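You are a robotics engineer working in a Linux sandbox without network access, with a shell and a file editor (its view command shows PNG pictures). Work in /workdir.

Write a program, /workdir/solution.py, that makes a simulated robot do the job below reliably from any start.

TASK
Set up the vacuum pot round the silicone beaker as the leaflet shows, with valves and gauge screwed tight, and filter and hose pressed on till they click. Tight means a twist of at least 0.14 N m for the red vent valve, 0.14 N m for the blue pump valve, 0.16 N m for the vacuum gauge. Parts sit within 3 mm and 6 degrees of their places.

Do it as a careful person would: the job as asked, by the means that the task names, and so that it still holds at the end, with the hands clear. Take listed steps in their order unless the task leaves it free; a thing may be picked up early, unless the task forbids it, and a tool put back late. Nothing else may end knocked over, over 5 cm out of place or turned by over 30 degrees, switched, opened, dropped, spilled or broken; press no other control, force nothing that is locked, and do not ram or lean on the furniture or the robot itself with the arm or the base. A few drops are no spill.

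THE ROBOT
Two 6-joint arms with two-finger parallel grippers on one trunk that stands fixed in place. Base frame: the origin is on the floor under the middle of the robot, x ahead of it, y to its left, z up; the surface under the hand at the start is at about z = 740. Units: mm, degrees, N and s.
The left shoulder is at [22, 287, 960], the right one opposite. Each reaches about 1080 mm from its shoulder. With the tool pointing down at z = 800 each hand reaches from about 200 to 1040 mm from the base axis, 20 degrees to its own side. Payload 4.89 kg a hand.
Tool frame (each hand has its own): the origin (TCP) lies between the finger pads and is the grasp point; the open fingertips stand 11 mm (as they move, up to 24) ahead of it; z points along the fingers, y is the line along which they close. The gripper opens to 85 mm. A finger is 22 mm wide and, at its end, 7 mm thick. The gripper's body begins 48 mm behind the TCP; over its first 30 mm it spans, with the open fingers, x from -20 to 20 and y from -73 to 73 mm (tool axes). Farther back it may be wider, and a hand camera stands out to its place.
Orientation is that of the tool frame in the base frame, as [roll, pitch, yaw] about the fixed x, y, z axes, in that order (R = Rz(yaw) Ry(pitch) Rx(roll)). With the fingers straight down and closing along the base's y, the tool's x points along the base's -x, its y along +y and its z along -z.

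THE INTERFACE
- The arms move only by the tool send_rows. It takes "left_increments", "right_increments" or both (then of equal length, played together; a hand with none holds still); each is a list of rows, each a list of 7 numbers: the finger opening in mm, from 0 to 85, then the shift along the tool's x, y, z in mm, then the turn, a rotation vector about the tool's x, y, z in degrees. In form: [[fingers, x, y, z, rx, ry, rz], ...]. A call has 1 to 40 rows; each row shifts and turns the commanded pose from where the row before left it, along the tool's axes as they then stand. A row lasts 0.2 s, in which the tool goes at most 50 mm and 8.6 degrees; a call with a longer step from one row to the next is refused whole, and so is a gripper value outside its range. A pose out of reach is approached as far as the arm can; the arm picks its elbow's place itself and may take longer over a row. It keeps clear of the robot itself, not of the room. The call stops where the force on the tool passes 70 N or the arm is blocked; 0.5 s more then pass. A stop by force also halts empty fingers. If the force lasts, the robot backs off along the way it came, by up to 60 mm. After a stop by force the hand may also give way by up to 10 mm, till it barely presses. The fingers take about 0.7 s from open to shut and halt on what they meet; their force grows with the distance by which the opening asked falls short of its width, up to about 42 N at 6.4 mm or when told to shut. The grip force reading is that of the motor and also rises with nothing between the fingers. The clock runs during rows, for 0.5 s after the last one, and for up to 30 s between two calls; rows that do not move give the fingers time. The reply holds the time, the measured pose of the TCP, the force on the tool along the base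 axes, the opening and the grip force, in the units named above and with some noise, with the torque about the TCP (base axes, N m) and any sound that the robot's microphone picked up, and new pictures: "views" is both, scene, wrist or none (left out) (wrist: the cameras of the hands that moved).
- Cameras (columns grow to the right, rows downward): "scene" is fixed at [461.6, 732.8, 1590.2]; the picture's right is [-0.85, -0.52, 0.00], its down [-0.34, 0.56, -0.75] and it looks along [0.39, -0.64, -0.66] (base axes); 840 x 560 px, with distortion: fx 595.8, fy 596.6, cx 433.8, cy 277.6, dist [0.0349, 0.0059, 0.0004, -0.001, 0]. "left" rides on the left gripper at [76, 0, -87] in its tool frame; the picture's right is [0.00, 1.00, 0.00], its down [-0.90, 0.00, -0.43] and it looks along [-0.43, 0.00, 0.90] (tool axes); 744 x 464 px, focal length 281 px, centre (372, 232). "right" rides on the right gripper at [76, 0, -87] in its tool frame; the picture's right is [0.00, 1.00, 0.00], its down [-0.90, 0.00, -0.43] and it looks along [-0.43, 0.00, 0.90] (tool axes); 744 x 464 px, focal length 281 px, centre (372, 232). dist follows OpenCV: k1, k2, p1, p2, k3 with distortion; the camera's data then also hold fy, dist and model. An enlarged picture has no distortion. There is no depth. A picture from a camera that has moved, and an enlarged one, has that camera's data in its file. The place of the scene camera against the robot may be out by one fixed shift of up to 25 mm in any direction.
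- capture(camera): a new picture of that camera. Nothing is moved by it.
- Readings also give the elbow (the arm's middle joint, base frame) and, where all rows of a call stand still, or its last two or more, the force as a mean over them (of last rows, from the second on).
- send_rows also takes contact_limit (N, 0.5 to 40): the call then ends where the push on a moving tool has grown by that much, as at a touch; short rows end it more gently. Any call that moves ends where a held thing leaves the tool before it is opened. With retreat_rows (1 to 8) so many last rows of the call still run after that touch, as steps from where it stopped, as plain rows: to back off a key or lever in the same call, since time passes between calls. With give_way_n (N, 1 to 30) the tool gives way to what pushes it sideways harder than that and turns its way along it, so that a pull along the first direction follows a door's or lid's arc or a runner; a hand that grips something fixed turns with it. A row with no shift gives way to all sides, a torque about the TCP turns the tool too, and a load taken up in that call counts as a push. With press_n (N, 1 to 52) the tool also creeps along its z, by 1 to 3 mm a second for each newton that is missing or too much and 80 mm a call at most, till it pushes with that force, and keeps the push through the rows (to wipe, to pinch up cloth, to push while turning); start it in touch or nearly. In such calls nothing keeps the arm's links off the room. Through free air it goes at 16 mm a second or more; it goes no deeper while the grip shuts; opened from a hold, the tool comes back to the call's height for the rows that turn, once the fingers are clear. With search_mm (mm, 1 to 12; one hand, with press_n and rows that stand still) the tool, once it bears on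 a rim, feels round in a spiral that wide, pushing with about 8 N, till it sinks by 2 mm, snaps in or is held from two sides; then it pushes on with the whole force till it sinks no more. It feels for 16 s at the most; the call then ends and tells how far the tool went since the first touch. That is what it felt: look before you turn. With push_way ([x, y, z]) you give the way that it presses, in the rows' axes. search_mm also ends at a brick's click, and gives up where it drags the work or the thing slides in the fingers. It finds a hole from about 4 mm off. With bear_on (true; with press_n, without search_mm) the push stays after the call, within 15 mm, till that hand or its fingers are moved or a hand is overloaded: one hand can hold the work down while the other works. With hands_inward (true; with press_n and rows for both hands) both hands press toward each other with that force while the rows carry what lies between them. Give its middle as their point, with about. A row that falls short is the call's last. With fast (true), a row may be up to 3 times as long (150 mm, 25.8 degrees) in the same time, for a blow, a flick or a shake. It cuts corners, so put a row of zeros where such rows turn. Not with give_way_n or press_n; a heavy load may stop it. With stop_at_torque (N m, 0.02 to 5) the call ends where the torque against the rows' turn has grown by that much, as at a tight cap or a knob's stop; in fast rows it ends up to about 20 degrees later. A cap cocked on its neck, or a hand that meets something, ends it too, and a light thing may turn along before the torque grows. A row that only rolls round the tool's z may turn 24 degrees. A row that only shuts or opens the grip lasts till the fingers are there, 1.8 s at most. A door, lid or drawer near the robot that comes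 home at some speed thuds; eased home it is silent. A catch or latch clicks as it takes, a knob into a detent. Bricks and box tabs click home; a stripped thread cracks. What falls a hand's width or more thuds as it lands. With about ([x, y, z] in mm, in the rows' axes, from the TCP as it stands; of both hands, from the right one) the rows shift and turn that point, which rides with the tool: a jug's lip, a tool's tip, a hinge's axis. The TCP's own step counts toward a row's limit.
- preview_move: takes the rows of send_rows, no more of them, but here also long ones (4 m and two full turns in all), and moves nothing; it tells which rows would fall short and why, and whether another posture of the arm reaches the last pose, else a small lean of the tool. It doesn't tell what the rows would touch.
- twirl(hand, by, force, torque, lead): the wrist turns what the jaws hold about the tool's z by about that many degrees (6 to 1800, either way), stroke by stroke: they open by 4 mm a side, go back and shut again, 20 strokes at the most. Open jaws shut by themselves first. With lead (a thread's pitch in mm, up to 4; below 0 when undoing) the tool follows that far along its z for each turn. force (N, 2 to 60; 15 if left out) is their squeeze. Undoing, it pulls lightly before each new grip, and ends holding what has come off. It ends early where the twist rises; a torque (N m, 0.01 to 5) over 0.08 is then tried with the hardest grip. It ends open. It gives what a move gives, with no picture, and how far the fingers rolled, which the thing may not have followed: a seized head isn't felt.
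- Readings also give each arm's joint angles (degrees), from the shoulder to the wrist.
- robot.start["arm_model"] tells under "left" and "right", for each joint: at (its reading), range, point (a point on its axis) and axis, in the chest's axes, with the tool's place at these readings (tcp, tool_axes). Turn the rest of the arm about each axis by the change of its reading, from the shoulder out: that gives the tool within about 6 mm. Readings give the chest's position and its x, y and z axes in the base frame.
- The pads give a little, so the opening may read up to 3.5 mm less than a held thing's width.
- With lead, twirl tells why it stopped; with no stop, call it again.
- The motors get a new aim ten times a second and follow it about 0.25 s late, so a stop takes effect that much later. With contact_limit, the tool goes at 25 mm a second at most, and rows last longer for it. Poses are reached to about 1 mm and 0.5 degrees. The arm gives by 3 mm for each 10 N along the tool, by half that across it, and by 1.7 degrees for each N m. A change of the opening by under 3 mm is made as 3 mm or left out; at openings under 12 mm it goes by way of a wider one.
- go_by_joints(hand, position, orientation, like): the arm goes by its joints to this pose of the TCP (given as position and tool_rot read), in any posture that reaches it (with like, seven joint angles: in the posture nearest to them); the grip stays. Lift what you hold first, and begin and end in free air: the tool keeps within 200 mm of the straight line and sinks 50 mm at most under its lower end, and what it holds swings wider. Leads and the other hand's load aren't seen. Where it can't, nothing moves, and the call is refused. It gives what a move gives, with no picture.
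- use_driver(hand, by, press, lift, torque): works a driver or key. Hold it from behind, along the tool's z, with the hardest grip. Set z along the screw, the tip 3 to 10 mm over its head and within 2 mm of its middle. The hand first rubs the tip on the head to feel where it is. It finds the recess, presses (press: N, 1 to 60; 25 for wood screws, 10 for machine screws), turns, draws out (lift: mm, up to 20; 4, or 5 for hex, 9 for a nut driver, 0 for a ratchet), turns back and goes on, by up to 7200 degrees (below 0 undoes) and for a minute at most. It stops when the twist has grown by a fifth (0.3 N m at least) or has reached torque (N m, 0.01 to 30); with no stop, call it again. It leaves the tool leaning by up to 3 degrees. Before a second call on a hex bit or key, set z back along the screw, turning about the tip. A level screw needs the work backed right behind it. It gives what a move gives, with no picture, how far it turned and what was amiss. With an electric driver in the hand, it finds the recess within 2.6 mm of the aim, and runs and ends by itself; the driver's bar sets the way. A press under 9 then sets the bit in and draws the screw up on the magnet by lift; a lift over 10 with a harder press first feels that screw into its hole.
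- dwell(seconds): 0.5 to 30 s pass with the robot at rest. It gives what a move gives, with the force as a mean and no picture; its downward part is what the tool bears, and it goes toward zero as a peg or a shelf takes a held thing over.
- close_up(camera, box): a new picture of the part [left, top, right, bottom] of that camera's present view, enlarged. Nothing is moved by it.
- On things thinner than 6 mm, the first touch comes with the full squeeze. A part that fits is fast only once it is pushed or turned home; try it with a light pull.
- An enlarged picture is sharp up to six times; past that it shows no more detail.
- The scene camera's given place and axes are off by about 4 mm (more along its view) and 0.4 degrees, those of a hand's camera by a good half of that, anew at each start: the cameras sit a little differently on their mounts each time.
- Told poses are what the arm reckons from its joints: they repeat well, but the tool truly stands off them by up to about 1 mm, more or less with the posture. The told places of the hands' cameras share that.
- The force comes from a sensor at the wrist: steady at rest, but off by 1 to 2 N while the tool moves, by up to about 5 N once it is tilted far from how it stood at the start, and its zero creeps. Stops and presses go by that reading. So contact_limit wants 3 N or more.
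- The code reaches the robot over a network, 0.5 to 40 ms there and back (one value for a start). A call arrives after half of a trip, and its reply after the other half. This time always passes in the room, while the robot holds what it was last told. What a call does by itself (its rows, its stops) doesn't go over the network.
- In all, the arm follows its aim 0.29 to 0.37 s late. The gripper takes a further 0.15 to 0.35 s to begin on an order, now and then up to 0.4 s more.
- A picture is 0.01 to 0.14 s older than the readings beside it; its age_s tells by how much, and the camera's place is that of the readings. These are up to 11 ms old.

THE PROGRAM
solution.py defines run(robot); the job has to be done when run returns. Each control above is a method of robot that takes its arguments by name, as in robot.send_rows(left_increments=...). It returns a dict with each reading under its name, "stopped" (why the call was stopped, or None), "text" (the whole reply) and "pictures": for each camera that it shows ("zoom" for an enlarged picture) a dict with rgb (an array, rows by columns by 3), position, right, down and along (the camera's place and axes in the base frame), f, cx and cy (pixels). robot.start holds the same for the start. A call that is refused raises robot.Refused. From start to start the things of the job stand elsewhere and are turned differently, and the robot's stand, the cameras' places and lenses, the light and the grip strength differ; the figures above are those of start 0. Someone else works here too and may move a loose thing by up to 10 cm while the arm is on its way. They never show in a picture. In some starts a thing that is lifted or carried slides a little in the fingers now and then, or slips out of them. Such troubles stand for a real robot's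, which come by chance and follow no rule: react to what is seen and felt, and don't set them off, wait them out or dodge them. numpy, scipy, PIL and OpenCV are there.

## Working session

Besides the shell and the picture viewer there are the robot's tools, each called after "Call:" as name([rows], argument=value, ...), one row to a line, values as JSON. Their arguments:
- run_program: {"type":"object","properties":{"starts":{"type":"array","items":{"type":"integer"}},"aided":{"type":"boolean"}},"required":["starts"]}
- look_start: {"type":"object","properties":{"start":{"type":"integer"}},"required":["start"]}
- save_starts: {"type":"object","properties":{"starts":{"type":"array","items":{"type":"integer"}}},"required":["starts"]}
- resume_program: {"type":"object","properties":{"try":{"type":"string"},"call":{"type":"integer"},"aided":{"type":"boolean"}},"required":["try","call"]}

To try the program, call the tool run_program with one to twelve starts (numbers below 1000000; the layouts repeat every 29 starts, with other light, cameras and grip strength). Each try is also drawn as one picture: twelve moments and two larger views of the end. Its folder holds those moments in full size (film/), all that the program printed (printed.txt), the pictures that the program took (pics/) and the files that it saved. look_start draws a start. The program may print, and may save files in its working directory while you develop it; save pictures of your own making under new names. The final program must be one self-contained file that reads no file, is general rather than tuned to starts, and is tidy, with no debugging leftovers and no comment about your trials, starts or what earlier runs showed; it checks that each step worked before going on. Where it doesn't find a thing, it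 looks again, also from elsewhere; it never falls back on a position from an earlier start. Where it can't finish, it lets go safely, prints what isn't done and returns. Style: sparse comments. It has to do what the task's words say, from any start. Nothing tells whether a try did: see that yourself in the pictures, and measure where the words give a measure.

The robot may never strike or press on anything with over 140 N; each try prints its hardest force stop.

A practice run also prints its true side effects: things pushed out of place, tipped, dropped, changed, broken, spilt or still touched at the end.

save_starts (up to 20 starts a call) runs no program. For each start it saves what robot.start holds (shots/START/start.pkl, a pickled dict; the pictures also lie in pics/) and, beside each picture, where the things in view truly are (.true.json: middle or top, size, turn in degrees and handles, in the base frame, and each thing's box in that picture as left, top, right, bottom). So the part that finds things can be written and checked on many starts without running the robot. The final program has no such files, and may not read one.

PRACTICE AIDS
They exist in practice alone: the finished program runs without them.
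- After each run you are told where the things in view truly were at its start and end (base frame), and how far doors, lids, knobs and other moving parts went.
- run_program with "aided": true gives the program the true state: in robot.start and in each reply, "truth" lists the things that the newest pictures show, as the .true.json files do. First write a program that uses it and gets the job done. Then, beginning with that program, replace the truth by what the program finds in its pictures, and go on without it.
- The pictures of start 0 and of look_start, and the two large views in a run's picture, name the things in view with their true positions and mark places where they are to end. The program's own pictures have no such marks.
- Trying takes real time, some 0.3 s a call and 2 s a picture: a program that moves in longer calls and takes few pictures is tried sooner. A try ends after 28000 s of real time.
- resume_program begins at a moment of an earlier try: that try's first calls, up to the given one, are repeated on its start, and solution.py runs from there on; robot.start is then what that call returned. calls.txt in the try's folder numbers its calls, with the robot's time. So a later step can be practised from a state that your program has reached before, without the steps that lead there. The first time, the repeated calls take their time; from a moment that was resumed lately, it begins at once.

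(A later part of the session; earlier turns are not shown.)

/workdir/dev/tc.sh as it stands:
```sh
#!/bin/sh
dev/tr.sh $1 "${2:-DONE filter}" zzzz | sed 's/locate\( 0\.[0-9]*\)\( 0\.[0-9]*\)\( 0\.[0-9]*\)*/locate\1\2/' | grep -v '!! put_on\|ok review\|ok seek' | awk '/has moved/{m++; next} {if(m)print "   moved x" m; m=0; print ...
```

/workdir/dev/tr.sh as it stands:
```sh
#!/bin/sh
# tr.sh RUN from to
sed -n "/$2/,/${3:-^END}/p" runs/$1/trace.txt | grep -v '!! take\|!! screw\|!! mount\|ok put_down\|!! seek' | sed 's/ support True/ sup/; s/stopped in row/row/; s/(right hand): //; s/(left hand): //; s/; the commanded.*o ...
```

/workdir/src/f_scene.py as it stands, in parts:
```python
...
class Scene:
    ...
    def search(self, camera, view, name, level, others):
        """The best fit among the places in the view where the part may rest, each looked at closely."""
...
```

```bash
cd /workdir; grep -h "LID" runs/054_*/trace.txt | cut -c1-150; for s in 334 337; do echo == $s; bash dev/tc.sh 054_start$s | cut -c1-200 | head -75; done
```

```text
[73 90]   held 0.56 [-1.6  0.2  0.4] 0.9 SLID beaker [ 733.7    9.2 1007.7] yaw -83 tilt 0.9 TRUE [734.0, 8.0] 1007.0 y-173.0 t0
[98 142]   held 0.67 [0.2 0.6 8.7] 3.2 SLID gasket [ 733.9    8.7 1034.1] yaw -63 tilt 3.4 TRUE [734.0, 8.0] 1029.0 y-90.0 t3
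[404 832] LID error [2.3 3.8 0.3]  TRUE [2. 2.] 0.0
[423 872] LID error [ 3.1  0.1 -0.4]  TRUE [0. 0.] 0.0
[81 131]   held 0.71 [ 0.2 -0.3  0.1] 0.3 SLID gasket [ 653.9   31.6 1041. ] yaw -0 tilt 0.3 TRUE [653.0, 33.0] 1040.0 y102.0 t0
[105 175]   held 0.77 [0.5 0.8 1.4] 1.6 SLID lid [ 657.5   28.6 1052.5] yaw 57 tilt 1.9 TRUE [658.0, 30.0] 1050.0 y96.0 t1
[109 180]   held 0.79 [ 0.3 -0.2 -0.1] 1.2 SLID lid [ 654.3   29.  1000.6] yaw -164 tilt 1.2 TRUE [655.0, 30.0] 997.0 y92.0 t1
[371 754] LID error [ 1.4 -2.7  0.3]  TRUE [ 1. -2.] 0.0
[390 790] LID error [ 0.4 -1.4  0.1]  TRUE [0. 1.] -1.0
[589 1157]   held 0.76 [-0.  0. -0.] 0.0 SLID coupler [848.9 268.5 918.2] yaw -52 tilt 67.5 TRUE [845.0, 266.0] 905.0 y153.0 t68
[658 1276]   held 0.51 [2.4 0.1 1.8] 0.2 SLID coupler [ 658.3   88.7 1111.8] yaw -73 tilt 0.4 TRUE [661.0, 80.0] 1097.0 y-159.0 t81
[68 88]   held 0.51 [-1.3  0.1  0.3] 0.7 SLID beaker [ 724.2   61.  1010.4] yaw -0 tilt 0.7 TRUE [724.0, 61.0] 1010.0 y-165.0 t0
[72 96]   held 0.58 [ 1.5 -0.  -0.5] 0.7 SLID beaker [724.   61.8 903.8] yaw -0 tilt 0.3 TRUE [725.0, 62.0] 903.0 y-165.0 t0
[91 133]   held 0.63 [ 0.3 -0.1  1.2] 1.2 SLID gasket [ 723.5   61.4 1040.7] yaw 38 tilt 1.3 TRUE [723.0, 60.0] 1043.0 y-82.0 t0
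[115 181]   held 0.78 [0.9 0.5 0.3] 0.8 SLID lid [ 723.9   62.6 1052.3] yaw -90 tilt 0.8 TRUE [723.0, 62.0] 1054.0 y-90.0 t0
[223 426]   held 0.69 [-1.4 -0.1 -1.3] 0.2 SLID blue valve [ 724.2    2.5 1072.7] yaw -105 tilt 0.3 TRUE [724.0, 3.0] 1073.0 y75.0 t1
[382 774] LID error [-1.5 -0.2 -0. ]  TRUE [-2.  1.] 0.0
[430 870]   held 0.37 [-4.5  0.  -2.6] 0.0 SLID coupler [ 624.2  -93.3 1024.3] yaw 109 tilt 71.5 TRUE [628.0, -89.0] 1008.0 y-157.0 t88
[556 1040]   held 0.54 [ 1.7 -0.1  1.2] 0.0 SLID coupler [ 618.3  -91.9 1023. ] yaw 120 tilt 68.8 TRUE [620.0, -92.0] 1012.0 y-140.0 t72
[614 1142]   held 0.78 [0.7 0.3 0.4] 0.1 SLID coupler [ 695.  -111.9 1025.5] yaw 116 tilt 71.8 TRUE [696.0, -113.0] 1014.0 y-151.0 t72
[657 1215]   held 0.70 [0.9 0.5 1.9] 0.2 SLID coupler [ 624.4  -90.2 1023.6] yaw 107 tilt 71.0 TRUE [624.0, -92.0] 1012.0 y-166.0 t68
[143 268]   held 0.78 [-0.2 -0.2  4. ] 0.4 SLID lid [ 726.2   79.5 1049.3] yaw -92 tilt 0.4 TRUE [727.0, 79.0] 1052.0 y-92.0 t0
[385 833]   held 0.83 [-0.3 -0.3  0.1] 1.4 SLID gauge [ 626.  -176.4  931.4] yaw 36 tilt 88.7 TRUE [626.0, -177.0] 899.0 y-55.0 t89
[402 877]   held 0.85 [-0.4  0.3 -1.6] 0.5 SLID gauge [ 610.  -188.9  908.9] yaw -21 tilt 0.8 TRUE [611.0, -187.0] 908.0 y-42.0 t1
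[490 1089] LID error [-0.8  1.5 -2.2]  TRUE [-1.  1.] -3.0
[509 1122] LID error [ 0.3  0.5 -0.2]  TRUE [0. 0.] -1.0
[591 1281]   held 0.64 [ 1.1 -0.8  0.8] 0.1 SLID coupler [ 700.3  -95.3 1091.9] yaw 108 tilt 70.9 TRUE [707.0, -93.0] 1081.0 y-78.0 t70
[601 1300]   held 0.61 [0.2 0.3 0.1] 0.2 SLID coupler [ 725.2   19.6 1109.9] yaw 5 tilt 0.2 TRUE [732.0, 20.0] 1109.0 y-88.0 t1
[279 561]   held 0.64 [-2.9 -0.3  5.8] 2.0 SLID gauge [ 746.7   74.9 1083.9] yaw 62 tilt 2.0 TRUE [747.0, 76.0] 1085.0 y116.0 t0
[350 728] LID error [ 0.2 -1.   1.4]  TRUE [0. 0.] 1.0
[403 852]   held 0.53 [-0.2  0.  -0.1] 0.0 SLID coupler [ 909.1 -102.5  916. ] yaw 95 tilt 90.2 TRUE [913.0, -104.0] 900.0 y28.0 t104
[76 126]   held 0.68 [-0.1 -0.3  0.9] 1.1 SLID gasket [ 718.   179.5 1042.2] yaw 15 tilt 1.4 TRUE [719.0, 180.0] 1042.0 y-90.0 t0
[100 177]   held 0.84 [-0.7 -1.3  0.3] 1.2 SLID lid [ 717.1  180.8 1053.8] yaw 85 tilt 1.3 TRUE [718.0, 181.0] 1054.0 y-91.0 t0
[341 710] LID error [-0.6  0.7  1.2]  TRUE [-1.  2.] 2.0
[107 174]   held 0.79 [-0.9 -0.2  0.1] 1.8 SLID lid [ 737.1   66.5 1055.4] yaw 101 tilt 2.0 TRUE [737.0, 68.0] 1055.0 y-98.0 t0
[225 427]   held 0.67 [-1.1 -0.5 -1. ] 0.2 SLID blue valve [ 732.     9.  1072.7] yaw 15 tilt 0.2 TRUE [730.0, 9.0] 1070.0 y171.0 t1
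[379 772] LID error [ 0.7 -1.  -2.5]  TRUE [1. 0.] -3.0
[443 899]   held 0.65 [-1.3 -1.1 -0.8] 0.3 SLID coupler [ 730.1    7.9 1113.1] yaw -8 tilt 0.2 TRUE [735.0, 8.0] 1111.0 y-97.0 t1
[118 187]   held 0.82 [-0.6  1.5  0.7] 1.2 SLID lid [ 738.5   21.9 1054.1] yaw 86 tilt 1.3 TRUE [737.0, 23.0] 1055.0 y-96.0 t0
[122 192]   held 0.86 [ 0.5 -0.3 -0.6] 0.7 SLID lid [ 738.9   20.7 1000.4] yaw -95 tilt 0.5 TRUE [738.0, 22.0] 999.0 y-95.0 t1
[142 235]   held 0.69 [-1.1  0.1 -1.1] 0.2 SLID red valve [ 743.1   80.9 1072.7] yaw -0 tilt 0.2 TRUE [743.0, 80.0] 1072.0 y-180.0 t1
[382 762] LID error [ 1.1 -1.2  2. ]  TRUE [0. 0.] 2.0
[401 800] LID error [1.6 1.5 0.5]  TRUE [1. 1.] 1.0
[423 851]   held 0.57 [-1.5 -0.3 -1.5] 0.1 SLID filter [ 742.1   83.4 1111.1] yaw -15 tilt 0.1 TRUE [741.0, 83.0] 1110.0 y179.0 t1
[118 174]   held 0.82 [0.1 0.1 0.7] 1.2 SLID lid [ 708.8   85.9 1052.7] yaw 99 tilt 1.3 TRUE [707.0, 85.0] 1054.0 y-93.0 t0
[122 178]   held 0.85 [ 0.7  0.2 -0.3] 0.7 SLID lid [707.6  83.5 999.7] yaw -92 tilt 0.6 TRUE [706.0, 83.0] 999.0 y-93.0 t1
[360 716] LID error [1.6 1.6 0.6]  TRUE [1. 3.] 0.0
[379 752] LID error [1.  0.3 0.3]  TRUE [0. 1.] 0.0
[459 877]   held 0.67 [ 6.8 -1.4 -5.5] 14.7 SLID coupler [ 677.4  -86.2 1098. ] yaw 91 tilt 74.5 TRUE [686.0, -88.0] 1080.0 y-31.0 t76
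[88 134]   held 0.60 [-1.  -1.   7.5] 3.8 SLID gasket [ 781.8   32.3 1034.5] yaw 80 tilt 4.0 TRUE [783.0, 33.0] 1027.0 y-90.0 t4
[92 139]   held 0.62 [ 0.5  0.3 -0.1] 0.1 SLID gasket [783.2  32.2 987.6] yaw -0 tilt 0.3 TRUE [784.0, 33.0] 987.0 y-90.0 t1
[112 180]   held 0.76 [1.2 0.5 0.1] 0.7 SLID lid [ 782.    34.7 1053. ] yaw -84 tilt 0.8 TRUE [783.0, 35.0] 1054.0 y-83.0 t0
[363 753] LID error [0.8 2.  4.1]  TRUE [0. 2.] 4.0
[382 791] LID error [0.8 0.5 0.9]  TRUE [0. 1.] 1.0
[452 952]   held 0.40 [ 0.9 -0.2  2.4] 0.3 SLID coupler [ 760.3 -139.8 1093.2] yaw 105 tilt 89.4 TRUE [765.0, -137.0] 1081.0 y-169.0 t91
[60 92]   held 0.58 [ 0.2 -0.2 -1.1] 0.4 SLID beaker [714.3  24.7 905.4] yaw 0 tilt 0.4 TRUE [715.0, 25.0] 903.0 y-22.0 t1
[105 178]   held 0.81 [-0.2 -1.1  0.2] 1.3 SLID lid [ 712.1   23.6 1053. ] yaw 83 tilt 1.6 TRUE [713.0, 23.0] 1053.0 y-93.0 t0
[129 227]   held 0.50 [2.4 1.2 0.4] 1.0 SLID red valve [ 715.    84.9 1072.1] yaw 97 tilt 1.1 TRUE [714.0, 85.0] 1069.0 y59.0 t1
[360 742] LID error [-1.7 -1.7 -2.8]  TRUE [-2. -1.] -3.0
[379 778] LID error [ 0.1 -0.4  0. ]  TRUE [-1.  0.] 0.0
[439 899]   held 0.66 [ 1.5 -1.1  5. ] 0.9 SLID coupler [ 694.6 -155.7 1092.1] yaw 82 tilt 53.4 TRUE [700.0, -156.0] 1083.0 y-119.0 t54
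[449 917]   held 0.59 [0.4 1.4 1. ] 0.4 SLID coupler [ 713.7  -35.7 1111.2] yaw -0 tilt 0.4 TRUE [719.0, -35.0] 1111.0 y-90.0 t2
[68 89]   held 0.62 [-1.3 -0.3  0.4] 0.8 SLID beaker [ 698.1   99.5 1012. ] yaw -145 tilt 0.9 TRUE [697.0, 99.0] 1010.0 y-26.0 t0
[117 182]   held 0.82 [-0.3 -1.6 -0.7] 0.8 SLID lid [ 697.5   98.6 1053.7] yaw -0 tilt 0.4 TRUE [696.0, 99.0] 1052.0 y0.0 t0
[385 772] LID error [-0.   0.9  0.8]  TRUE [1. 0.] 1.0
== 334
[377 784] DONE filter cpu 72
[381 791] locate 0.68 0.68 by [-0.9 1.1 -0. ] coupler [963.3 -46.9 886.4] yaw -130 tilt 89.8 TRUE [959, -44] 878.0 y-31 t90
[383 791] PLAN coupler right 4.9 w 18.7 25.7 pick lean 31 tw -114 lo place lean 60 tw -84 hi yaw 13
[387 814] locate 0.67 0.67 by [1.2 1.4 0.2] coupler [964.4 -45.4 886.6] yaw -131 tilt 89.9 TRUE [959, -44] 878.0 y-31 t90
[391 823] took 0.70 shown 0.70 [-0. 0. -0.] 0.0 w 18.7 coupler [964.5 -45.3 886.6] yaw -130 tilt 90.0 TRUE [959, -44] 907.0 y-44 t90 F [ 0.7 -0.2 -1.4]
[393 832] looks left ['lean 40 tw 180 lo', 'lean 60 tw 180 lo'] across 4
[398 841] aside 0.47 call 396 by [ -3.6 0.1 -11.6] sw -61.0 bare False coupler [ 744.4 17.9 1115.1] yaw 95 tilt 60.9 TRUE [748, 18] 1106.0 y-15 t75
[403 852] held 0.53 [-0.2 0. -0.1] 0.0 SLID coupler [ 909.1 -102.5 916. ] yaw 95 tilt 90.2 TRUE [913, -104] 900.0 y28 t104
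[404 855] > right ['row 10 touch'] F [ 1.1 -0.1 -0.2] w 18.7
 [ 167.4 -134.1 -141.4]
[418 871] locate 0.68 0.67 by [ 0.3 -0.4 0.8] coupler [897.5 -91. 887.2] yaw 177 tilt 89.8 TRUE [898, -86] 877.0 y-87 t90
[420 871] PLAN coupler right 1.8 w 18.7 32 pick lean 30 tw 177 lo place lean 60 tw -94 hi yaw -2
[424 878] locate 0.61 0.62 by [ 1.2 -0.4 -0.1] coupler [898.7 -91.1 887.1] yaw 175 tilt 89.7 TRUE [898, -86] 877.0 y-87 t90
[428 886] took 0.69 shown 0.69 [ 0. -0. -0.] 0.0 w 18.7 coupler [898.8 -91.8 887.1] yaw 176 tilt 89.8 TRUE [898, -87] 907.0 y-94 t90 F [-0.3 1. -1.8]
[430 895] looks left ['lean 60 tw 180 lo', 'lean 40 tw 165 lo'] across -2
[435 907] aside 0.62 call 433 by [ 0.9 0.1 -7.9] sw -35.5 bare False coupler [ 744.5 17. 1117.1] yaw 89 tilt 35.2 TRUE [750, 18] 1107.0 y-61 t37
[440 919] held 0.54 [-1.1 -0.2 -0.1] 0.0 coupler [ 897.2 -125.2 917.1] yaw 86 tilt 89.8 TRUE [902, -126] 905.0 y6 t91
 [ 150. -157.5 -154.5]
[455 938] locate 0.67 0.67 by [-0.2 0. 0.9] coupler [ 902.7 -123.6 887.2] yaw 172 tilt 89.6 TRUE [903, -118] 877.0 y-92 t90
[457 938] PLAN coupler right 1.6 w 18.7 32 pick lean 45 tw 172 hi place lean 45 tw -83 lo yaw -2
[462 952] locate 0.62 0.59 by [0.3 0.1 0.6] coupler [ 903. -123.5 887.8] yaw 172 tilt 89.6 TRUE [903, -118] 877.0 y-92 t90
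[466 960] took 0.77 shown 0.77 [ 0. 0. -0.] 0.0 w 18.7 coupler [ 902.7 -123.3 887.8] yaw 172 tilt 89.7 TRUE [903, -118] 907.0 y-98 t90 F [-1. 1.6 -2.8]
[467 965] > right ['heard: thud', 'row 21 the held thing left the tool] F [-1. 1.1 -1.6] w 0.0
   moved x1
[498 1010] locate 0.68 0.67 by [-0.4 1.1 1.3] coupler [ 906.1 -100.9 887.7] yaw 179 tilt 89.8 TRUE [906, -96] 877.0 y-87 t90
[500 1010] PLAN coupler right 4.8 w 18.7 32 pick lean 30 tw 179 lo place lean 60 tw -95 hi yaw -2
[504 1018] locate 0.61 0.61 by [ 1.2 -0.5 -0.4] coupler [ 907.4 -101.3 887.3] yaw 179 tilt 89.6 TRUE [906, -96] 877.0 y-87 t90
[508 1027] took 0.70 shown 0.70 [ 0. -0. 0.] 0.1 w 18.7 coupler [ 907. -101.4 887.2] yaw 179 tilt 89.3 TRUE [906, -96] 907.0 y-85 t90 F [-0.9 0.8 -1.2]
[510 1035] looks left ['lean 40 tw 180 lo', 'lean 60 tw 180 lo'] across 0
[515 1045] aside 0.62 call 513 by [-0.1 -0. -8.4] sw -36.4 bare False coupler [ 744.5 16.4 1116.9] yaw 90 tilt 36.2 TRUE [749, 17] 1107.0 y-61 t38
[520 1054] held 0.74 [-0.4 -0.2 -0. ] 0.1 coupler [ 704.1 -134. 920.3] yaw 91 tilt 36.4 TRUE [709, -133] 910.0 y-61 t38
 [ -40.4 -158.5 -155.6]
[549 1084] locate 0.64 0.65 by [-0.3 0.2 -0.5] coupler [ 714.5 -149.3 876.7] yaw 36 TRUE [718, -147] 876.0 y-46 t7
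[551 1084] PLAN coupler left 1.3 w 18.7 34 pick lean 0 tw 36 hi place lean 0 tw -2 hi yaw -2
[561 1095] locate 0.43 0.43 by [1.5 1.3 0.4] coupler [ 716. -148. 877.1] yaw 43 TRUE [718, -147] 876.0 y-46 t7
[565 1105] took 0.52 shown 0.52 [0. 0. 0.] 0.0 w 18.7 coupler [ 715.2 -147.8 877.1] yaw 42 TRUE [718, -147] 907.0 y-48 t6 F [ 0.7 -0.2 -0.9]
[567 1112] looks right ['lean 65 tw -90 hi', 'lean 65 tw -75 hi'] across 89
[572 1120] aside 0.47 call 570 by [ 2.7 0.1 -1. ] sw 4.4 bare False coupler [ 742.8 14.7 1112.9] yaw -8 tilt 4.4 TRUE [747, 14] 1111.0 y-92 t6
[574 1120] held 0.72 [-0. 0.1 0. ] 0.1 coupler [ 742.9 14.5 1112.5] yaw -5 tilt 6.9 TRUE [747, 14] 1111.0 y-92 t6
[574 1120] sup 0.78 0.72 by [-7.8 0.8 -0.3] seat [ 736.5 14.9 1041.6] blue valve [ 736.5 14.9 1001.9] yaw -4 TRUE [737, 14] 1002.0 y-178 t0
[578 1128] held 0.73 [-0.1 0.3 -0.8] 0.1 coupler [ 736.3 14.3 1064.9] yaw -2 tilt 0.3 TRUE [741, 13] 1066.0 y-92 t1
[578 1128] sup 0.69 0.59 by [0.6 0.4 0.2] seat [ 737.2 15.3 1041.9] blue valve [ 737.2 15.3 1002.2] yaw -3 TRUE [737, 14] 1002.0 y-178 t0
 [ 0.6 7.3 12.3] [ 0.8 -0. -0.8]
[587 1147] pushed False [ 0.6 -0.3 -0.9] F [ 0.9 0.8 -0.3]
[590 1151] STROKE coupler left 1 lean 0 tw -0 hi
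[593 1155] sup 0.76 0.48 by [-0.4 0. -0.4] seat [ 736.7 15.3 1041.5] blue valve [ 736.7 15.3 1001.8] yaw -4 TRUE [737, 14] 1002.0 y-178 t0
[595 1162] > left ['heard: snap'] F [-3.6 -3. 26. ] w 0.0
[596 1165] ok press None
[596 1165] DONE coupler cpu 139
[602 1177] END cpu 140
== 337
[438 878] DONE filter cpu 86
[444 888] locate 0.63 0.62 by [ 0.2 -0.2 -0.1] coupler [587. -86.5 886.9] yaw -109 tilt 89.6 TRUE [582, -86] 877.0 y-20 t90
[446 888] TANGLED
[446 888] HANDOVER at [ 797.1 -157.8 1025.1] barb -45 taker lean 44 tw 86 lo 1.5 seat barb -7
[446 888] PLAN coupler right 13.1 w 18.7 25.7 pick lean 18 tw 104 lo place lean 70 tw -119 lo yaw -45
[457 898] locate 0.54 0.54
[461 910] took 0.45 shown 0.45 [-0.1 0. 0. ] 0.0 w 17.6 coupler [586.6 -89.4 887. ] yaw -108 tilt 89.9 TRUE [582, -87] 906.0 y-20 t90 F [ 0.1 -0.5 -0.9]
[464 918] held 0.40 [ 0.7 0.1 -0.2] 0.0 coupler [ 803.5 -150.7 1026.1] yaw 51 tilt 35.7 TRUE [807, -155] 1018.0 y-155 t39
[474 940] held 0.61 [0.1 0.7 0.1] 0.2 coupler [ 803. -150.9 1025.7] yaw 50 tilt 36.0 TRUE [805, -155] 1018.0 y-157 t33
[474 940] ok hand_over None
[478 953] looks right ['lean 65 tw -90 hi', 'lean 65 tw -105 hi'] across 82
[483 960] aside 0.77 call 481 by [ 15. 0.9 -14.9] sw 48.1 bare False coupler [ 725. -35.6 1120.1] yaw -9 tilt 48.5 TRUE [728, -38] 1103.0 y-110 t49
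[488 971] held 0.73 [ 0.8 -0.3 0.3] 0.1 coupler [ 679.4 -159.9 922.4] yaw 36 tilt 48.4 TRUE [682, -161] 906.0 y-67 t46
 [ -64.2 -131.6 -153.9]
[524 1005] locate 0.54 0.55 by [ 3. 0.3 -0. ] coupler [ 642.1 -164.4 877.7] yaw -8 TRUE [648, -164] 878.0 y87 t170
[526 1005] PLAN coupler right 1.0 w 18.7 34 pick lean 0 tw -8 hi place lean 0 tw -7 hi yaw -7
   moved x2
[551 1026] locate 0.56 0.56 by [ 0.2 -0.5 -0.1] coupler [ 642.6 -164.1 877.6] yaw -9 TRUE [648, -164] 878.0 y87 t170
[553 1026] PLAN coupler right 1.0 w 18.7 34 pick lean 0 tw -9 hi place lean 0 tw -7 hi yaw -7
[564 1031] locate 0.49 0.49 by [-0.4 0.2
[568 1043] took 0.50 shown 0.50 [-0. -0. -0.] 0.0 w 18.7 coupler [ 643.2 -164.7 877.8] yaw -10 TRUE [647, -165] 908.0 y87 t170 F [-0.2 -0.1 -1. ]
[571 1054] looks left ['lean 65 tw 90 hi', 'lean 65 tw 105 hi'] across 93
[576 1062] aside 0.39 call 574 by [ 8.5 -0. -2.9] sw 30.1 bare False coupler [ 730.8 -37.1 1115.3] yaw 2 tilt 30.0 TRUE [734, -37] 1112.0 y86 t169
[577 1062] held 0.43 [0.7 0.5 0.5] 0.1 coupler [ 730.4 -37.1 1112.4] yaw -7 tilt 0.2 TRUE [734, -37] 1112.0 y86 t169
[577 1062] sup 0.77 0.69 by [-2.9 0.1 -1.1] seat [ 728.4 -36.6 1041.3] blue valve [ 728.4 -36.6 1001.6] yaw -2 TRUE [729, -37] 1002.0 y-178 t0
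[581 1070] held 0.47 [ 0.3 -0.1 0.2] 0.0 coupler [ 728.2 -36.3 1064.4] yaw -7 tilt 0.2 TRUE [732, -36] 1064.0 y86 t169
[581 1070] sup 0.68 0.57 by [ 0.8 -0.2 0.5] seat [ 729.1 -36.9 1041.8] blue valve [ 729.1 -36.9 1002.1] yaw -2 TRUE [729, -37] 1002.0 y-178 t0
 [-0.2 6.7 12.6] [ 0.1 -0.2 12.5] [-1.9 -0.8 12.2] [ 2.1 -0.3 13. ] [-0.2 -2.1 12.5] [-0.2 1.4 12.5] [-4. -0.5 11.7] [-1.8 -2.4 12.3] [-2.4 1.4 12. ] [ 4.3 -0.2 13.4] [ 1.8 -1.8 12.9] [ 1.6 1.5 12.9] 
[641 1184] held 0.44 [0.6 0.1 0.4] 0.0 coupler [ 644.3 -165.9 908.6] yaw -9 tilt 0.4 TRUE [648, -166] 909.0 y84 t170
 [ -86.1 -127.7 -164.2]
[655 1204] locate 0.56 0.56 by [ 0.2 -0.9 -0.2] coupler [ 638.5 -165.5 877.5] yaw -8 TRUE [643, -166] 877.0 y87 t167
[657 1204] PLAN coupler right 1.3 w 18.7 34 pick lean 0 tw 172 hi place lean 0 tw 173 hi yaw -7
[669 1213] locate 0.42 0.44
[670 1223] reached [0.5 1.3 0.9]
[673 1227] took 0.42 shown 0.41 [-0. -0. -0.] 0.0 w 18.7 coupler [ 633.8 -164.6 877.7] yaw 11 TRUE [643, -165] 907.0 y87 t168 F [-0.3 -0.3 -1. ]
[674 1229] !! put_down no clear way for the right arm
[675 1238] !! put_down no clear way for the right arm
[676 1245] !! put_down no clear way for the right arm
[677 1253] !! put_down no clear way for the right arm
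[678 1261] !! put_down no clear way for the right arm
[679 1268] !! put_down no clear way for the right arm
[680 1275] !! put_down no clear way for the right arm
[681 1282] !! put_down no clear way for the right arm
[682 1289] !! put_down no clear way for the right arm
[683 1296] !! put_down no clear way for the right arm
[691 1328] END cpu 208
```

```bash
cd /workdir; cat dev/pics.py; grep -n "" runs/054_start334/rows.txt | awk -F: '{print $2}' | awk '$1>=426 && $1<=436' | cut -c1-200; rm -f v/a.png; python dev/pics.py 3 054_start334:383 054_start334:396 054_start334:420 054_start334:433 054_start334:513 054_start334:570
```

```text
from lib import *
ims=[]; d=None
for a in sys.argv[2:]:
    if ':' in a: d,a=a.split(':')
    im=load(pic_of(d,int(a)))['rgb']; cv2.putText(im,f'{d}:{a}',(5,20),0,.7,(255,255,0),2); ims.append(im)
c=int(sys.argv[1]); k=min(1,1500/744/c); sheet([cv2.resize(i,None,fx=k,fy=k,interpolation=cv2.INTER_AREA) for i in ims],c)
426 r 1 g0 [0. 0. 0. 0. 0. 0.] | [897.1 -91.5 906.7] [179.9  29.9 175.4] F [-0.3  1.  -0.6] T [-0.14, -0.08, -0.03] w 18.7 38.8
428 r 4 g0 [-15.   0. -26.   0.   0.   0.] | [897.2 -91.6 936.2] [-180.    29.9  175.4] F [-0.3  1.  -1.8] T [-0.15, -0.14, -0.04] w 18.7 38.8
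429 r 33 g0 [254.8 -85.6 -99.4 -19.5  90.4  75.5] | [ 744.    -6.3 1131.7] [-178.7  -60.1   87.3] F [ 0.7 -2.2 -0.8] T [0.16, 0.05, 0.09] w 18.7 39.1
430 r 2 g0 [0. 0. 0. 0. 0. 0.] | [ 744.    -6.4 1131.7] [-178.7  -60.1   87.3] F [ 0.9 -1.8 -0.8] T [0.15, 0.06, 0.12] w 18.7 39.1
431 l 16 g85 [ 279.1 -338.8  -55.7   24.9  -85.2   78. ] | [ 649.9   12.9 1249.5] [-179.7   60.2 -179.7] F [-1.3  2.7 -1.5] T [-0.23, -0.38, -0.39] w 85.3 0.0
432 l 2 g85 [0. 0. 0. 0. 0. 0.] | [ 649.2   12.7 1250.2] [-179.7   60.2 -179.7] F [-1.4  3.4 -1.8] T [-0.28, -0.42, -0.47] w 85.3 0.1
434 l 16 g85 [-245.3  368.2   63.4  -24.9   85.   -78.1] | [ 600.2  520.8 1201.5] [179.7 -25.  -89.8] F [ 0.2 -0.9 -0.9] T [0.08, -0.06, -0.04] w 85.3 0.0
435 l 2 g85 [0. 0. 0. 0. 0. 0.] | [ 600.3  520.1 1201. ] [179.7 -24.9 -89.9] F [ 0.2 -0.9 -1. ] T [0.05, -0.05, -0.04] w 85.3 0.0
```

View /workdir/v/a.png

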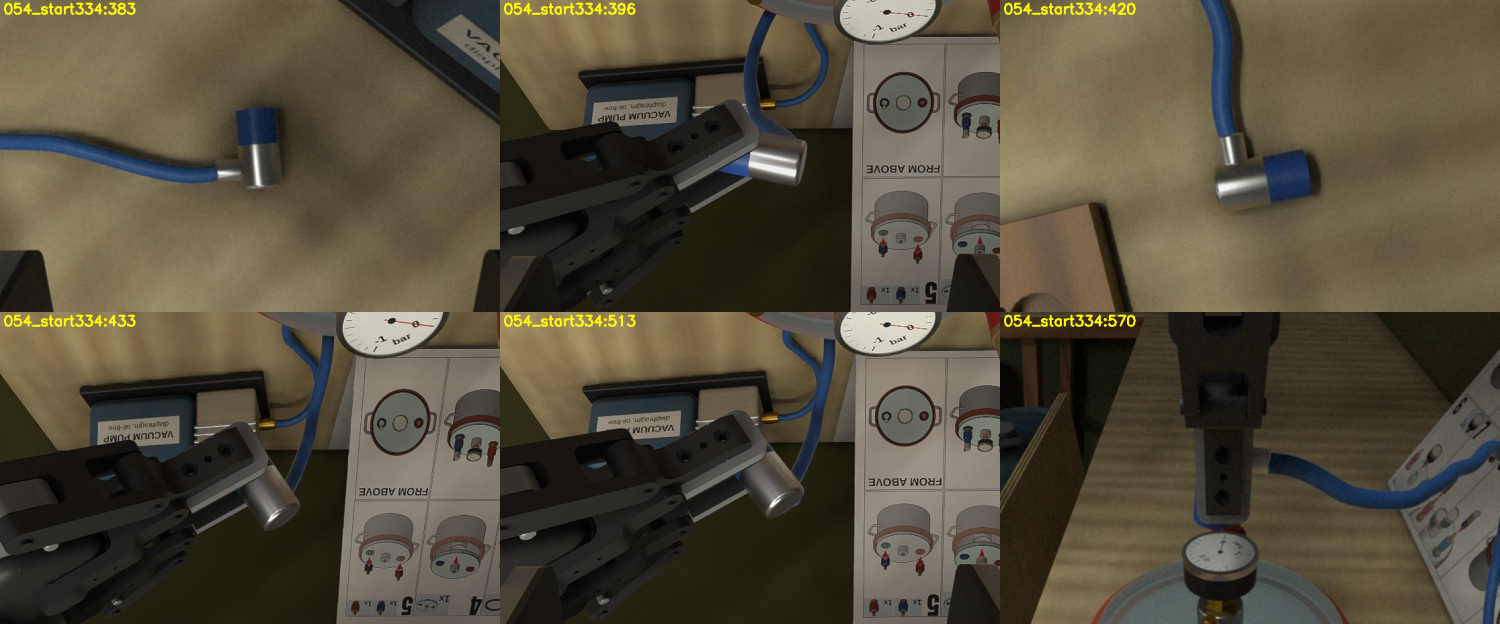

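View /workdir/runs/054_start334/film.png

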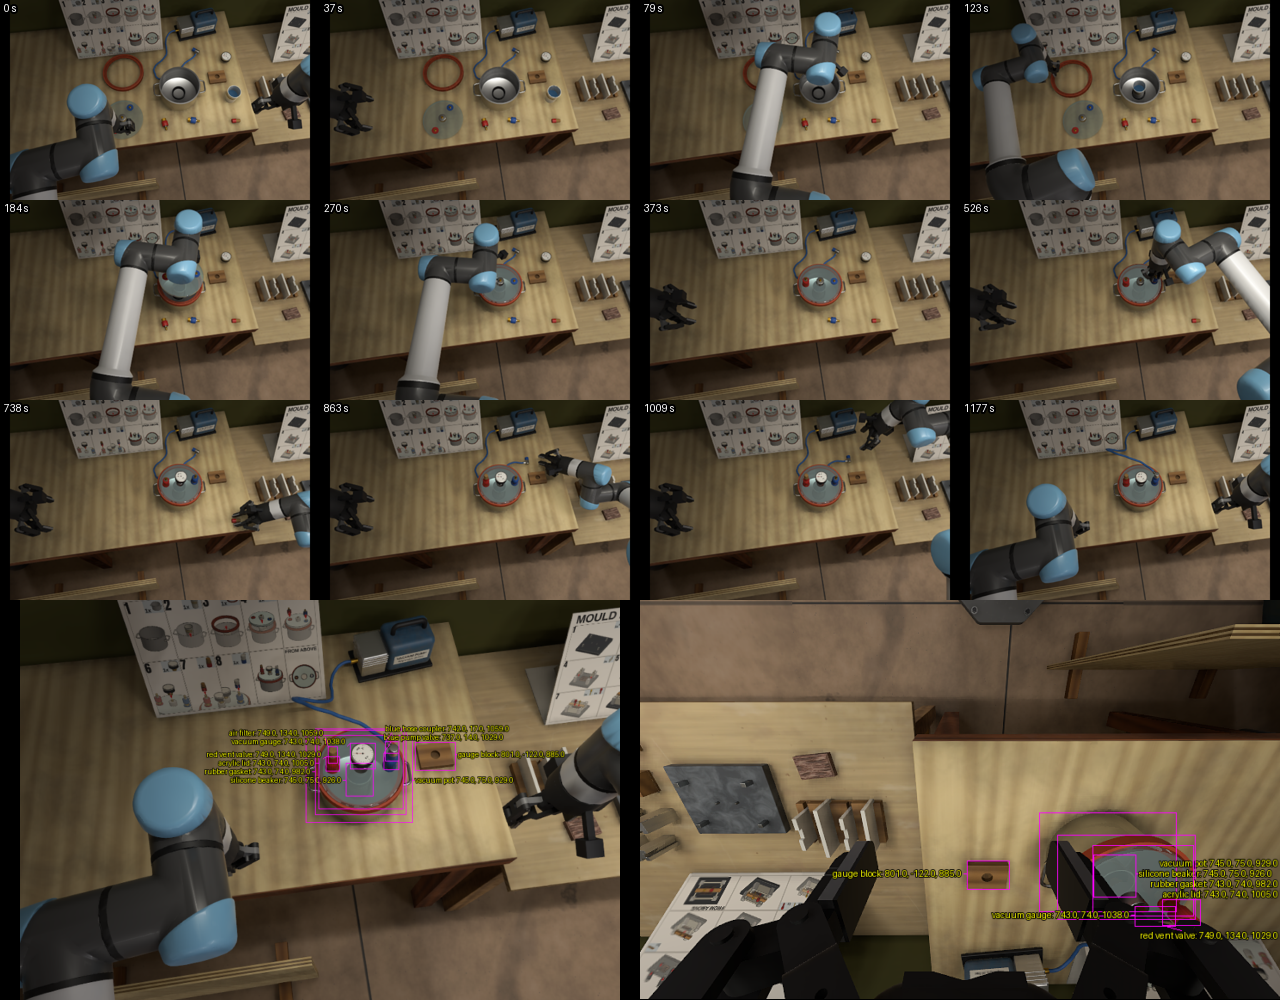

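```bash
cd /workdir; cat > dev/t_stat.py <<'E'
import glob,re,sys
for f in sorted(sum((glob.glob('/workdir/runs/%s_*/trace.txt'%r) for r in sys.argv[1:]),[])):
    L=open(f).read().split('\n'); i=[k for k,l in enumerate(L) if 'DONE filter' in l]
    if not i: continue
    o=[]; n=0
    for l in L[i[0]:]:
        if 'HANDOVER' in l: ho=re.search(r'taker lean (\d+)',l).group(1); o.append('\n   HO')
        elif 'PLAN coupler' in l:
            n+=1
            if n>2: break
            m=re.search(r'(SHUNT)?.* w ([\d.]+) ([\d.]+) pick lean (\d+) tw \S+ (..) place lean (\d+) tw \S+ (..)',l); o.append(('' if o and o[-1].endswith('HO') else '\n   ')+'%s o%s %s%s>%s%s'%('SH' if 'SHUNT' in l else '',*m.groups()[2:]))
        elif ' held ' in l and 'TRUE' in l:
            m=re.search(r'(\d+\.?\d*) *\] yaw \S+ tilt ([\d.]+) TRUE.* t(\d+)',l)
            if m and 1050<float(m.group(1))<1075: o.append('t%s'%m.group(3))
        elif 'aside' in l: o.append('sw'+re.search(r'sw (\S+)',l).group(1))
        elif ' lower ' in l and len(o)<40: m=re.findall(r'\[([^\]]*)\]',l); o.append('L'+m[1].split()[2]+'/'+m[2].split()[2])
        elif 'pushed' in l: o.append('P'+l.split()[3][0]+' z'+re.findall(r'\[([^\]]*)\]',l)[1].split()[2])
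        elif 'ok press' in l: o.append('pressed')
        elif '!! press' in l or '!! put_on' in l and 'moved' not in l: o.append('!'+l.split('!!')[1][7:45])
        elif 'DONE' in l and 'coupler' in l: o.append('DONE')
    print(f.split('/')[-2],re.sub(r'\n   HO$','',' '.join(o)).replace('\n   ',' || ')[:230])
E
python dev/t_stat.py 049 052 054
```

```text
049_start244  || HO  o32 30lo>66lo t1 L10.5/1.7 L10.5/1.9 L10.4/1.5 L10.6/0.8 L10.5/2.5 L10.4/2. L10.5/2. L10.6/1.9 L10.4/2. L9.5/0.7 L10.5/1.5 L10.6/1.9 L10.3/1.3 L10.4/1.9 L10.4/1.7 L8.7/0.8 L8./0.5 PF z-2.8 pressed DONE
049_start245  ||  o32 45lo>45hi t1 L8.9/0.1 L15.6/-2.6 L13.7/1. L16.4/-1.6 L16.7/-2. L13.1/0.2 L10.3/-1.6 L12.7/-0.7 L10./-0.9 L16.1/-3.4 L17.4/-2.3 L9.5/-1.7 L11.5/-0.9 L10./0.2 L17.8/-3. L15.3/-4.2 L10./0.4 L17.9/-7.1 L10./0.5 L10.1/0.6 L21.
049_start246  || HO  o32 30hi>48hi t0 L13.7/1.4 L0.5/1.5 PF z0.1 pressed DONE
049_start247  ||  o25.7 31lo>60hi ! the right arm stopped: stopped in row  ||  o32 30lo>59hi t1 L13.2/1.4 L8.6/-0.2 PF z-0.5 pressed DONE
049_start249  || HO  o25.7 10hi>21hi t1 L12.9/0.9 L1.7/0.3 PF z-0.3 !the coupler has come off ! no way to take the coupler ! no way to take the coupler ! no way to take the coupler ! no way to take the coupler ! no way to take the coupler ! no
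049_start250  ||  o32 45hi>45lo ! something is in the fingers' way  ||  o32 45lo>45hi
049_start253  || HO  o25.7 18hi>23lo  || HO  o25.7 18hi>23lo 
049_start254  ||  o25.7 46lo>45hi t9 L23./2.3 L9.9/1.4 PF z8.2 !the coupler has come off  ||  o32 45lo>45hi ! something is in the fingers' way
049_start255  ||  o32 45hi>43lo  ||  o32 45hi>43lo
049_start258  ||  o25.7 46lo>45hi t6 L7.6/1.7 L7.6/1.3 L-0.2/1.3 PF z-2.1 pressed DONE
049_start274  ||  o32 45lo>45hi ! the grip on the coupler has the wrong  ||  o32 45lo>45hi
049_start283  ||  o25.7 46lo>45hi t19 L13.9/0.8 L9.6/0.1 PF z-5.7 !the coupler has come off  ||  o32 45lo>45hi
052_start290  ||  o32 45lo>44hi t1 L12.7/0.5 L7.2/0.9 PF z-0.3 pressed DONE
052_start291  ||  o34 15hi>15hi t0 L11./2.3 L-2.4/1.4 PF z-2.2 pressed DONE
052_start292  ||  o32 30lo>60hi t0 L10.6/0.9 L-2.6/1.3 PF z-1.9 pressed DONE
052_start293  || HO  o32 15hi>51hi t30 L8.8/1.7 L9./1.5 L10./1.4 L5.3/0. PF z-1.3 !the coupler has come off  ||  o34 30hi>30hi ! the grip on the coupler has the wrong
052_start294  ||  o32 45lo>45hi t2 L9.9/0.8 L7.7/0.3 L10.2/1.1 L5.9/0.3 PF z-0.3 pressed DONE
052_start296  || SH o32 45lo>45lo L-154./0.9 ! the coupler now lies where it is easi  ||  o32 45lo>44hi t1 L15.6/2.2 L2.6/2.1 PF z-1.1 pressed DONE
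052_start297  ||  o32 45hi>45lo t0 L14.4/1.5 L8./-0.5 PF z0.9 pressed DONE
052_start298  ||  o25.7 18lo>75hi t1 L15.7/0.4 L3.2/0.2 PF z0.3 pressed DONE
052_start299  ||  o25.7 46hi>45lo t17 L17.8/0.2 L13.6/1.6 PF z9.2 !the coupler hasn't clicked !the coupler hasn't clicked !the coupler hasn't clicked !the coupler has come off  ||  o34 15hi>15hi t2 L8.6/0.5 L8.7/0.9 L8.6/1.2 L4.2/-0.1 PF z-3.1
052_start300  ||  o32 45lo>45hi t3 L10.2/2.2 L7.7/1.6 PF z-2.7 pressed DONE
052_start301  ||  o25.7 10hi>90hi ! no clear way for the right arm L-154.4/1.  || HO  o32 30hi>66hi t2 L12.8/1.4 L9.1/1.3 PF z-0.2 pressed DONE
054_start322  || HO  o32 15hi>51hi sw29.0 sw1.0 t2 L14.5/1.6 L10.8/1.1 PT z-0.1 DONE
054_start324  ||  o25.7 46hi>45lo sw8.6 t3 L14.4/1.6 L10.1/0. PF z1.4 !the coupler has come off  ||  o25.7 31hi>36lo ! something is in the fingers' way
054_start332  || HO  o32 30hi>48hi ! the other hand can't get at the coupl  ||  o32 30lo>60hi ! something is in the fingers' way
054_start333  || HO  o32 15hi>51hi ! the coupler has left the fingers  || HO  o32 45hi>63hi sw1.2 t0 L14.2/1.8 L0.9/0.7 PF z-1.3 pressed DONE
054_start334  ||  o25.7 31lo>60hi sw-61.0 ! no way to put the coupler on L-141.4/-0.1  ||  o32 30lo>60hi sw-35.5 ! no way to put the coupler on L-154.5/1.3
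054_start335  ||  o32 45lo>44hi sw-1.7 t0 L11.1/1.9 L-2.2/1.8 PF z-1.6 pressed DONE
054_start336  || HO  o25.7 10hi>21hi sw-1.3 t1 L14.3/0.8 L1.2/1.8 PT z-0.9 DONE
054_start337  || HO  o25.7 18lo>70lo sw48.1 ! no way to put the coupler on L-153.9/2.3  ||  o34 0hi>0hi
054_start338  || HO  o25.7 18hi>52hi  || HO  o32 30hi>48hi sw6.0 t2 L14.5/2.4 L9.4/-0.5 PF z1.1 pressed DONE
054_start339  || HO  o32 45hi>45hi sw8.1 t1 L13.3/1.5 L0.6/2. PF z0.4 pressed DONE
054_start341  || HO  o25.7 31lo>67lo sw2.0 t3 L12.4/0.5 L9.6/0. PF z0.1 pressed DONE
054_start343  ||  o32 30lo>60hi sw-4.4 t3 L20.9/2.1 L18.4/1.8 PF z3.3 !the coupler has come off ! no way to take the coupler ! no way to take the coupler ! no way to take the coupler ! no way to take the coupler ! no way to take the coupler ! 
```

```bash
cd /workdir; awk '$1>=443 && $1<=458' runs/054_start343/rows.txt | cut -c1-190;  awk '$1>=444 && $1<=459' runs/054_start324/rows.txt | cut -c1-190; rm -f v/a.png; python dev/pics.py 3 054_start343:438 054_start343:442 054_start343:446 054_start324:439 054_start324:443 054_start324:447
```

```text
443 r 4 g0 [-12.6  -1.1  11.8  -2.7   4.3   0.7] | [ 750.9   84.9 1113.6] [179.2 -64.1  71.8] F [ 1.4 -1.1 -1.7] T [0.11, 0.13, 0.29] w 18.8 32.7
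444 r 8 g0 [-33.2  -0.1  16.3   0.    0.    0. ] | [ 751.1   84.9 1076.6] [179.1 -64.   71.9] F [ 1.5 -0.8 -2. ] T [0.13, 0.12, 0.31] w 18.8 32.8
445 r 2 g0 [0. 0. 0. 0. 0. 0.] | [ 751.1   84.9 1076.6] [179.2 -64.   71.9] F [ 1.4 -0.6 -1.8] T [0.1, 0.12, 0.29] w 18.8 32.8
447 r 4 g0 [ 1.7 -6.7  1.1 -0.  -0.1  0.2] | [ 745.6   89.1 1077.3] [179.5 -63.9  71.5] F [ 1.8 -1.3 -2.2] T [0.22, 0.12, 0.34] w 18.8 32.4
448 r 25 g0 [-26.1  -0.1  12.7   0.    0.    0. ] | [ 745.4   89.  1075.4] [179.1 -64.1  71.9] F [ 2.2 -0.9 -0.1] T [0.21, 0.07, 0.32] w 18.8 32.6
449 r 5 g0 [ 3.5  7.  -1.9  0.   0.   0. ] | [ 752.3   86.6 1079.4] [179.6 -63.9  71.4] F [ 1.1 -0.8 -2.4] T [0.18, 0.08, 0.23] w 18.8 32.4
450 r 17 g0 [-18.    0.    8.8   0.    0.    0. ] | [ 752.2   86.8 1073. ] [179.6 -64.   71.4] F [ 2.2 -0.6 -0.6] T [0.17, 0.1, 0.32] w 18.8 32.5
451 r 1 g0 [0.3 0.1 0.5 0.  0.  0. ] | [ 752.2   86.8 1073. ] [179.6 -64.   71.4] F [ 2.  -0.9 -0.8] T [0.18, 0.09, 0.3] w 18.8 33.0
452 r 21 g0 [-18.4  -0.1   9.    0.    0.    0. ] | [ 752.2   87.6 1072.1] [179.  -64.5  72. ] F [ 2.4 -0.4 -0.2] T [0.18, 0.09, 0.31] w 18.8 32.4
453 r 1 g0 [ 0.4 -0.2  0.7  0.   0.   0. ] | [ 752.3   87.6 1072.2] [-179.9  -64.    71. ] F [ 2.2 -0.7 -0.6] T [0.19, 0.07, 0.29] w 18.8 32.8
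454 r 29 g0 [-25.6  -0.1  12.5   0.    0.    0. ] | [ 752.1   86.9 1057.4] [178.8 -64.7  72.3] F [-0.3 -1.5  0.7] T [0.1, 0.12, 0.3] w 17.5 32.7
455 r 1 g0 [ 1.1  0.1 -1.3  0.   0.   0. ] | [ 752.2   86.9 1057.9] [179.1 -63.8  71.5] F [ 1.5 -0.9 -1.8] T [0.13, 0.07, 0.28] w 17.5 33.3
456 r 1 g32 [0. 0. 0. 0. 0. 0.] | [ 752.4   86.7 1058.2] [179.3 -63.8  71.5] F [ 3.  -1.7 -0.2] T [0.16, 0.07, 0.34] w 31.7 0.1
457 r 5 g32 [  0.   0. -50.   0.   0.   0.] | [ 738.    45.  1079.8] [179.1 -63.8  71.6] F [ 1.6 -0.5 -1.7] T [0.23, 0.02, 0.27] w 31.7 0.0
458 r 2 g32 [0. 0. 0. 0. 0. 0.] | [ 738.    45.1 1079.8] [179.1 -63.8  71.5] F [ 1.6 -0.3 -1.7] T [0.21, 0.02, 0.27] w 31.7 0.0
444 r 3 g0 [ 7.8 -2.   8.  -4.  -8.5 -3.7] | [ 658.8   71.1 1120.4] [-179.6   53.7  -79.6] F [2.1 0.8 1.9] T [-0.6, 0.12, 0.11] w 18.8 30.5
445 r 8 g0 [29.9  0.1 21.8  0.   0.   0. ] | [ 658.5   71.4 1083.4] [-179.5   53.7  -79.5] F [1.3 0.5 2.3] T [-0.58, 0.07, 0.12] w 18.8 30.6
446 r 2 g0 [0. 0. 0. 0. 0. 0.] | [ 658.3   71.5 1083.6] [-179.5   53.7  -79.5] F [0.9 0.8 2.5] T [-0.57, 0.05, 0.12] w 18.8 30.8
448 r 4 g0 [ 0.3  7.   0.5 -0.1 -0.2  0.1] | [ 652.    70.7 1083.1] [-179.6   53.7  -79.6] F [2.5 0.4 2.4] T [-0.57, 0.12, 0.1] w 18.8 31.0
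449 r 25 g0 [23.5  0.1 17.1  0.   0.   0. ] | [ 651.8   70.4 1074.4] [-179.5   54.   -79.6] F [ 1.5 -0.1  4. ] T [-0.58, 0.08, 0.1] w 18.8 31.0
450 r 5 g0 [-3.1 -6.9 -2.3  0.   0.   0. ] | [ 658.7   71.5 1078. ] [-179.5   53.9  -79.6] F [1.4 0.5 2. ] T [-0.59, 0.07, 0.06] w 18.8 30.7
451 r 17 g0 [16.2  0.  11.7  0.   0.   0. ] | [ 658.9   70.8 1070.1] [-179.5   53.9  -79.6] F [1.8 0.2 2. ] T [-0.54, 0.07, 0.12] w 18.8 30.4
452 r 1 g0 [ 0.6 -0.5 -0.8  0.   0.   0. ] | [ 659.    70.8 1070.1] [-179.6   53.9  -79.7] F [ 2.2 -0.1  1.5] T [-0.53, 0.11, 0.1] w 18.8 30.1
453 r 13 g0 [9.8 0.  7.1 0.  0.  0. ] | [ 659.    70.6 1060.6] [-179.2   54.2  -79.3] F [0.8 0.4 6.8] T [-0.51, 0.05, 0.11] w 18.8 31.1
454 r 1 g0 [ 0.1  0.  -0.1  0.   0.   0. ] | [ 659.1   70.6 1060.6] [-179.2   54.2  -79.3] F [1.  0.3 6.8] T [-0.47, 0.07, 0.14] w 18.8 30.9
455 r 9 g0 [7.3 0.  5.3 0.  0.  0. ] | [ 659.1   70.5 1060.2] [-178.6   54.5  -78.8] F [ 0.4  1.4 25.4] T [-0.53, 0.16, 0.13] w 18.8 30.9
456 r 7 g0 [-10.2  -0.1  -7.6   0.    0.    0. ] | [ 659.3   70.5 1061.4] [-179.6   53.9  -79.6] F [1.5 0.3 2.5] T [-0.59, 0.07, 0.12] w 18.8 31.1
457 r 1 g26 [0. 0. 0. 0. 0. 0.] | [ 659.1   70.2 1061.5] [-179.7   53.9  -79.7] F [-0.1 -0.1  0.7] T [-0.6, 0.01, 0.16] w 25.2 0.1
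458 r 5 g26 [  0.   0. -50.   0.   0.   0.] | [ 666.2   30.5 1091.5] [-179.4   53.9  -79.6] F [1.  0.9 2.5] T [-0.5, -0.01, 0.14] w 25.6 0.1
459 r 2 g26 [0. 0. 0. 0. 0. 0.] | [ 666.1   30.6 1091.7] [-179.5   53.9  -79.6] F [1.  0.8 2.6] T [-0.5, -0.01, 0.13] w 25.6 0.1
```

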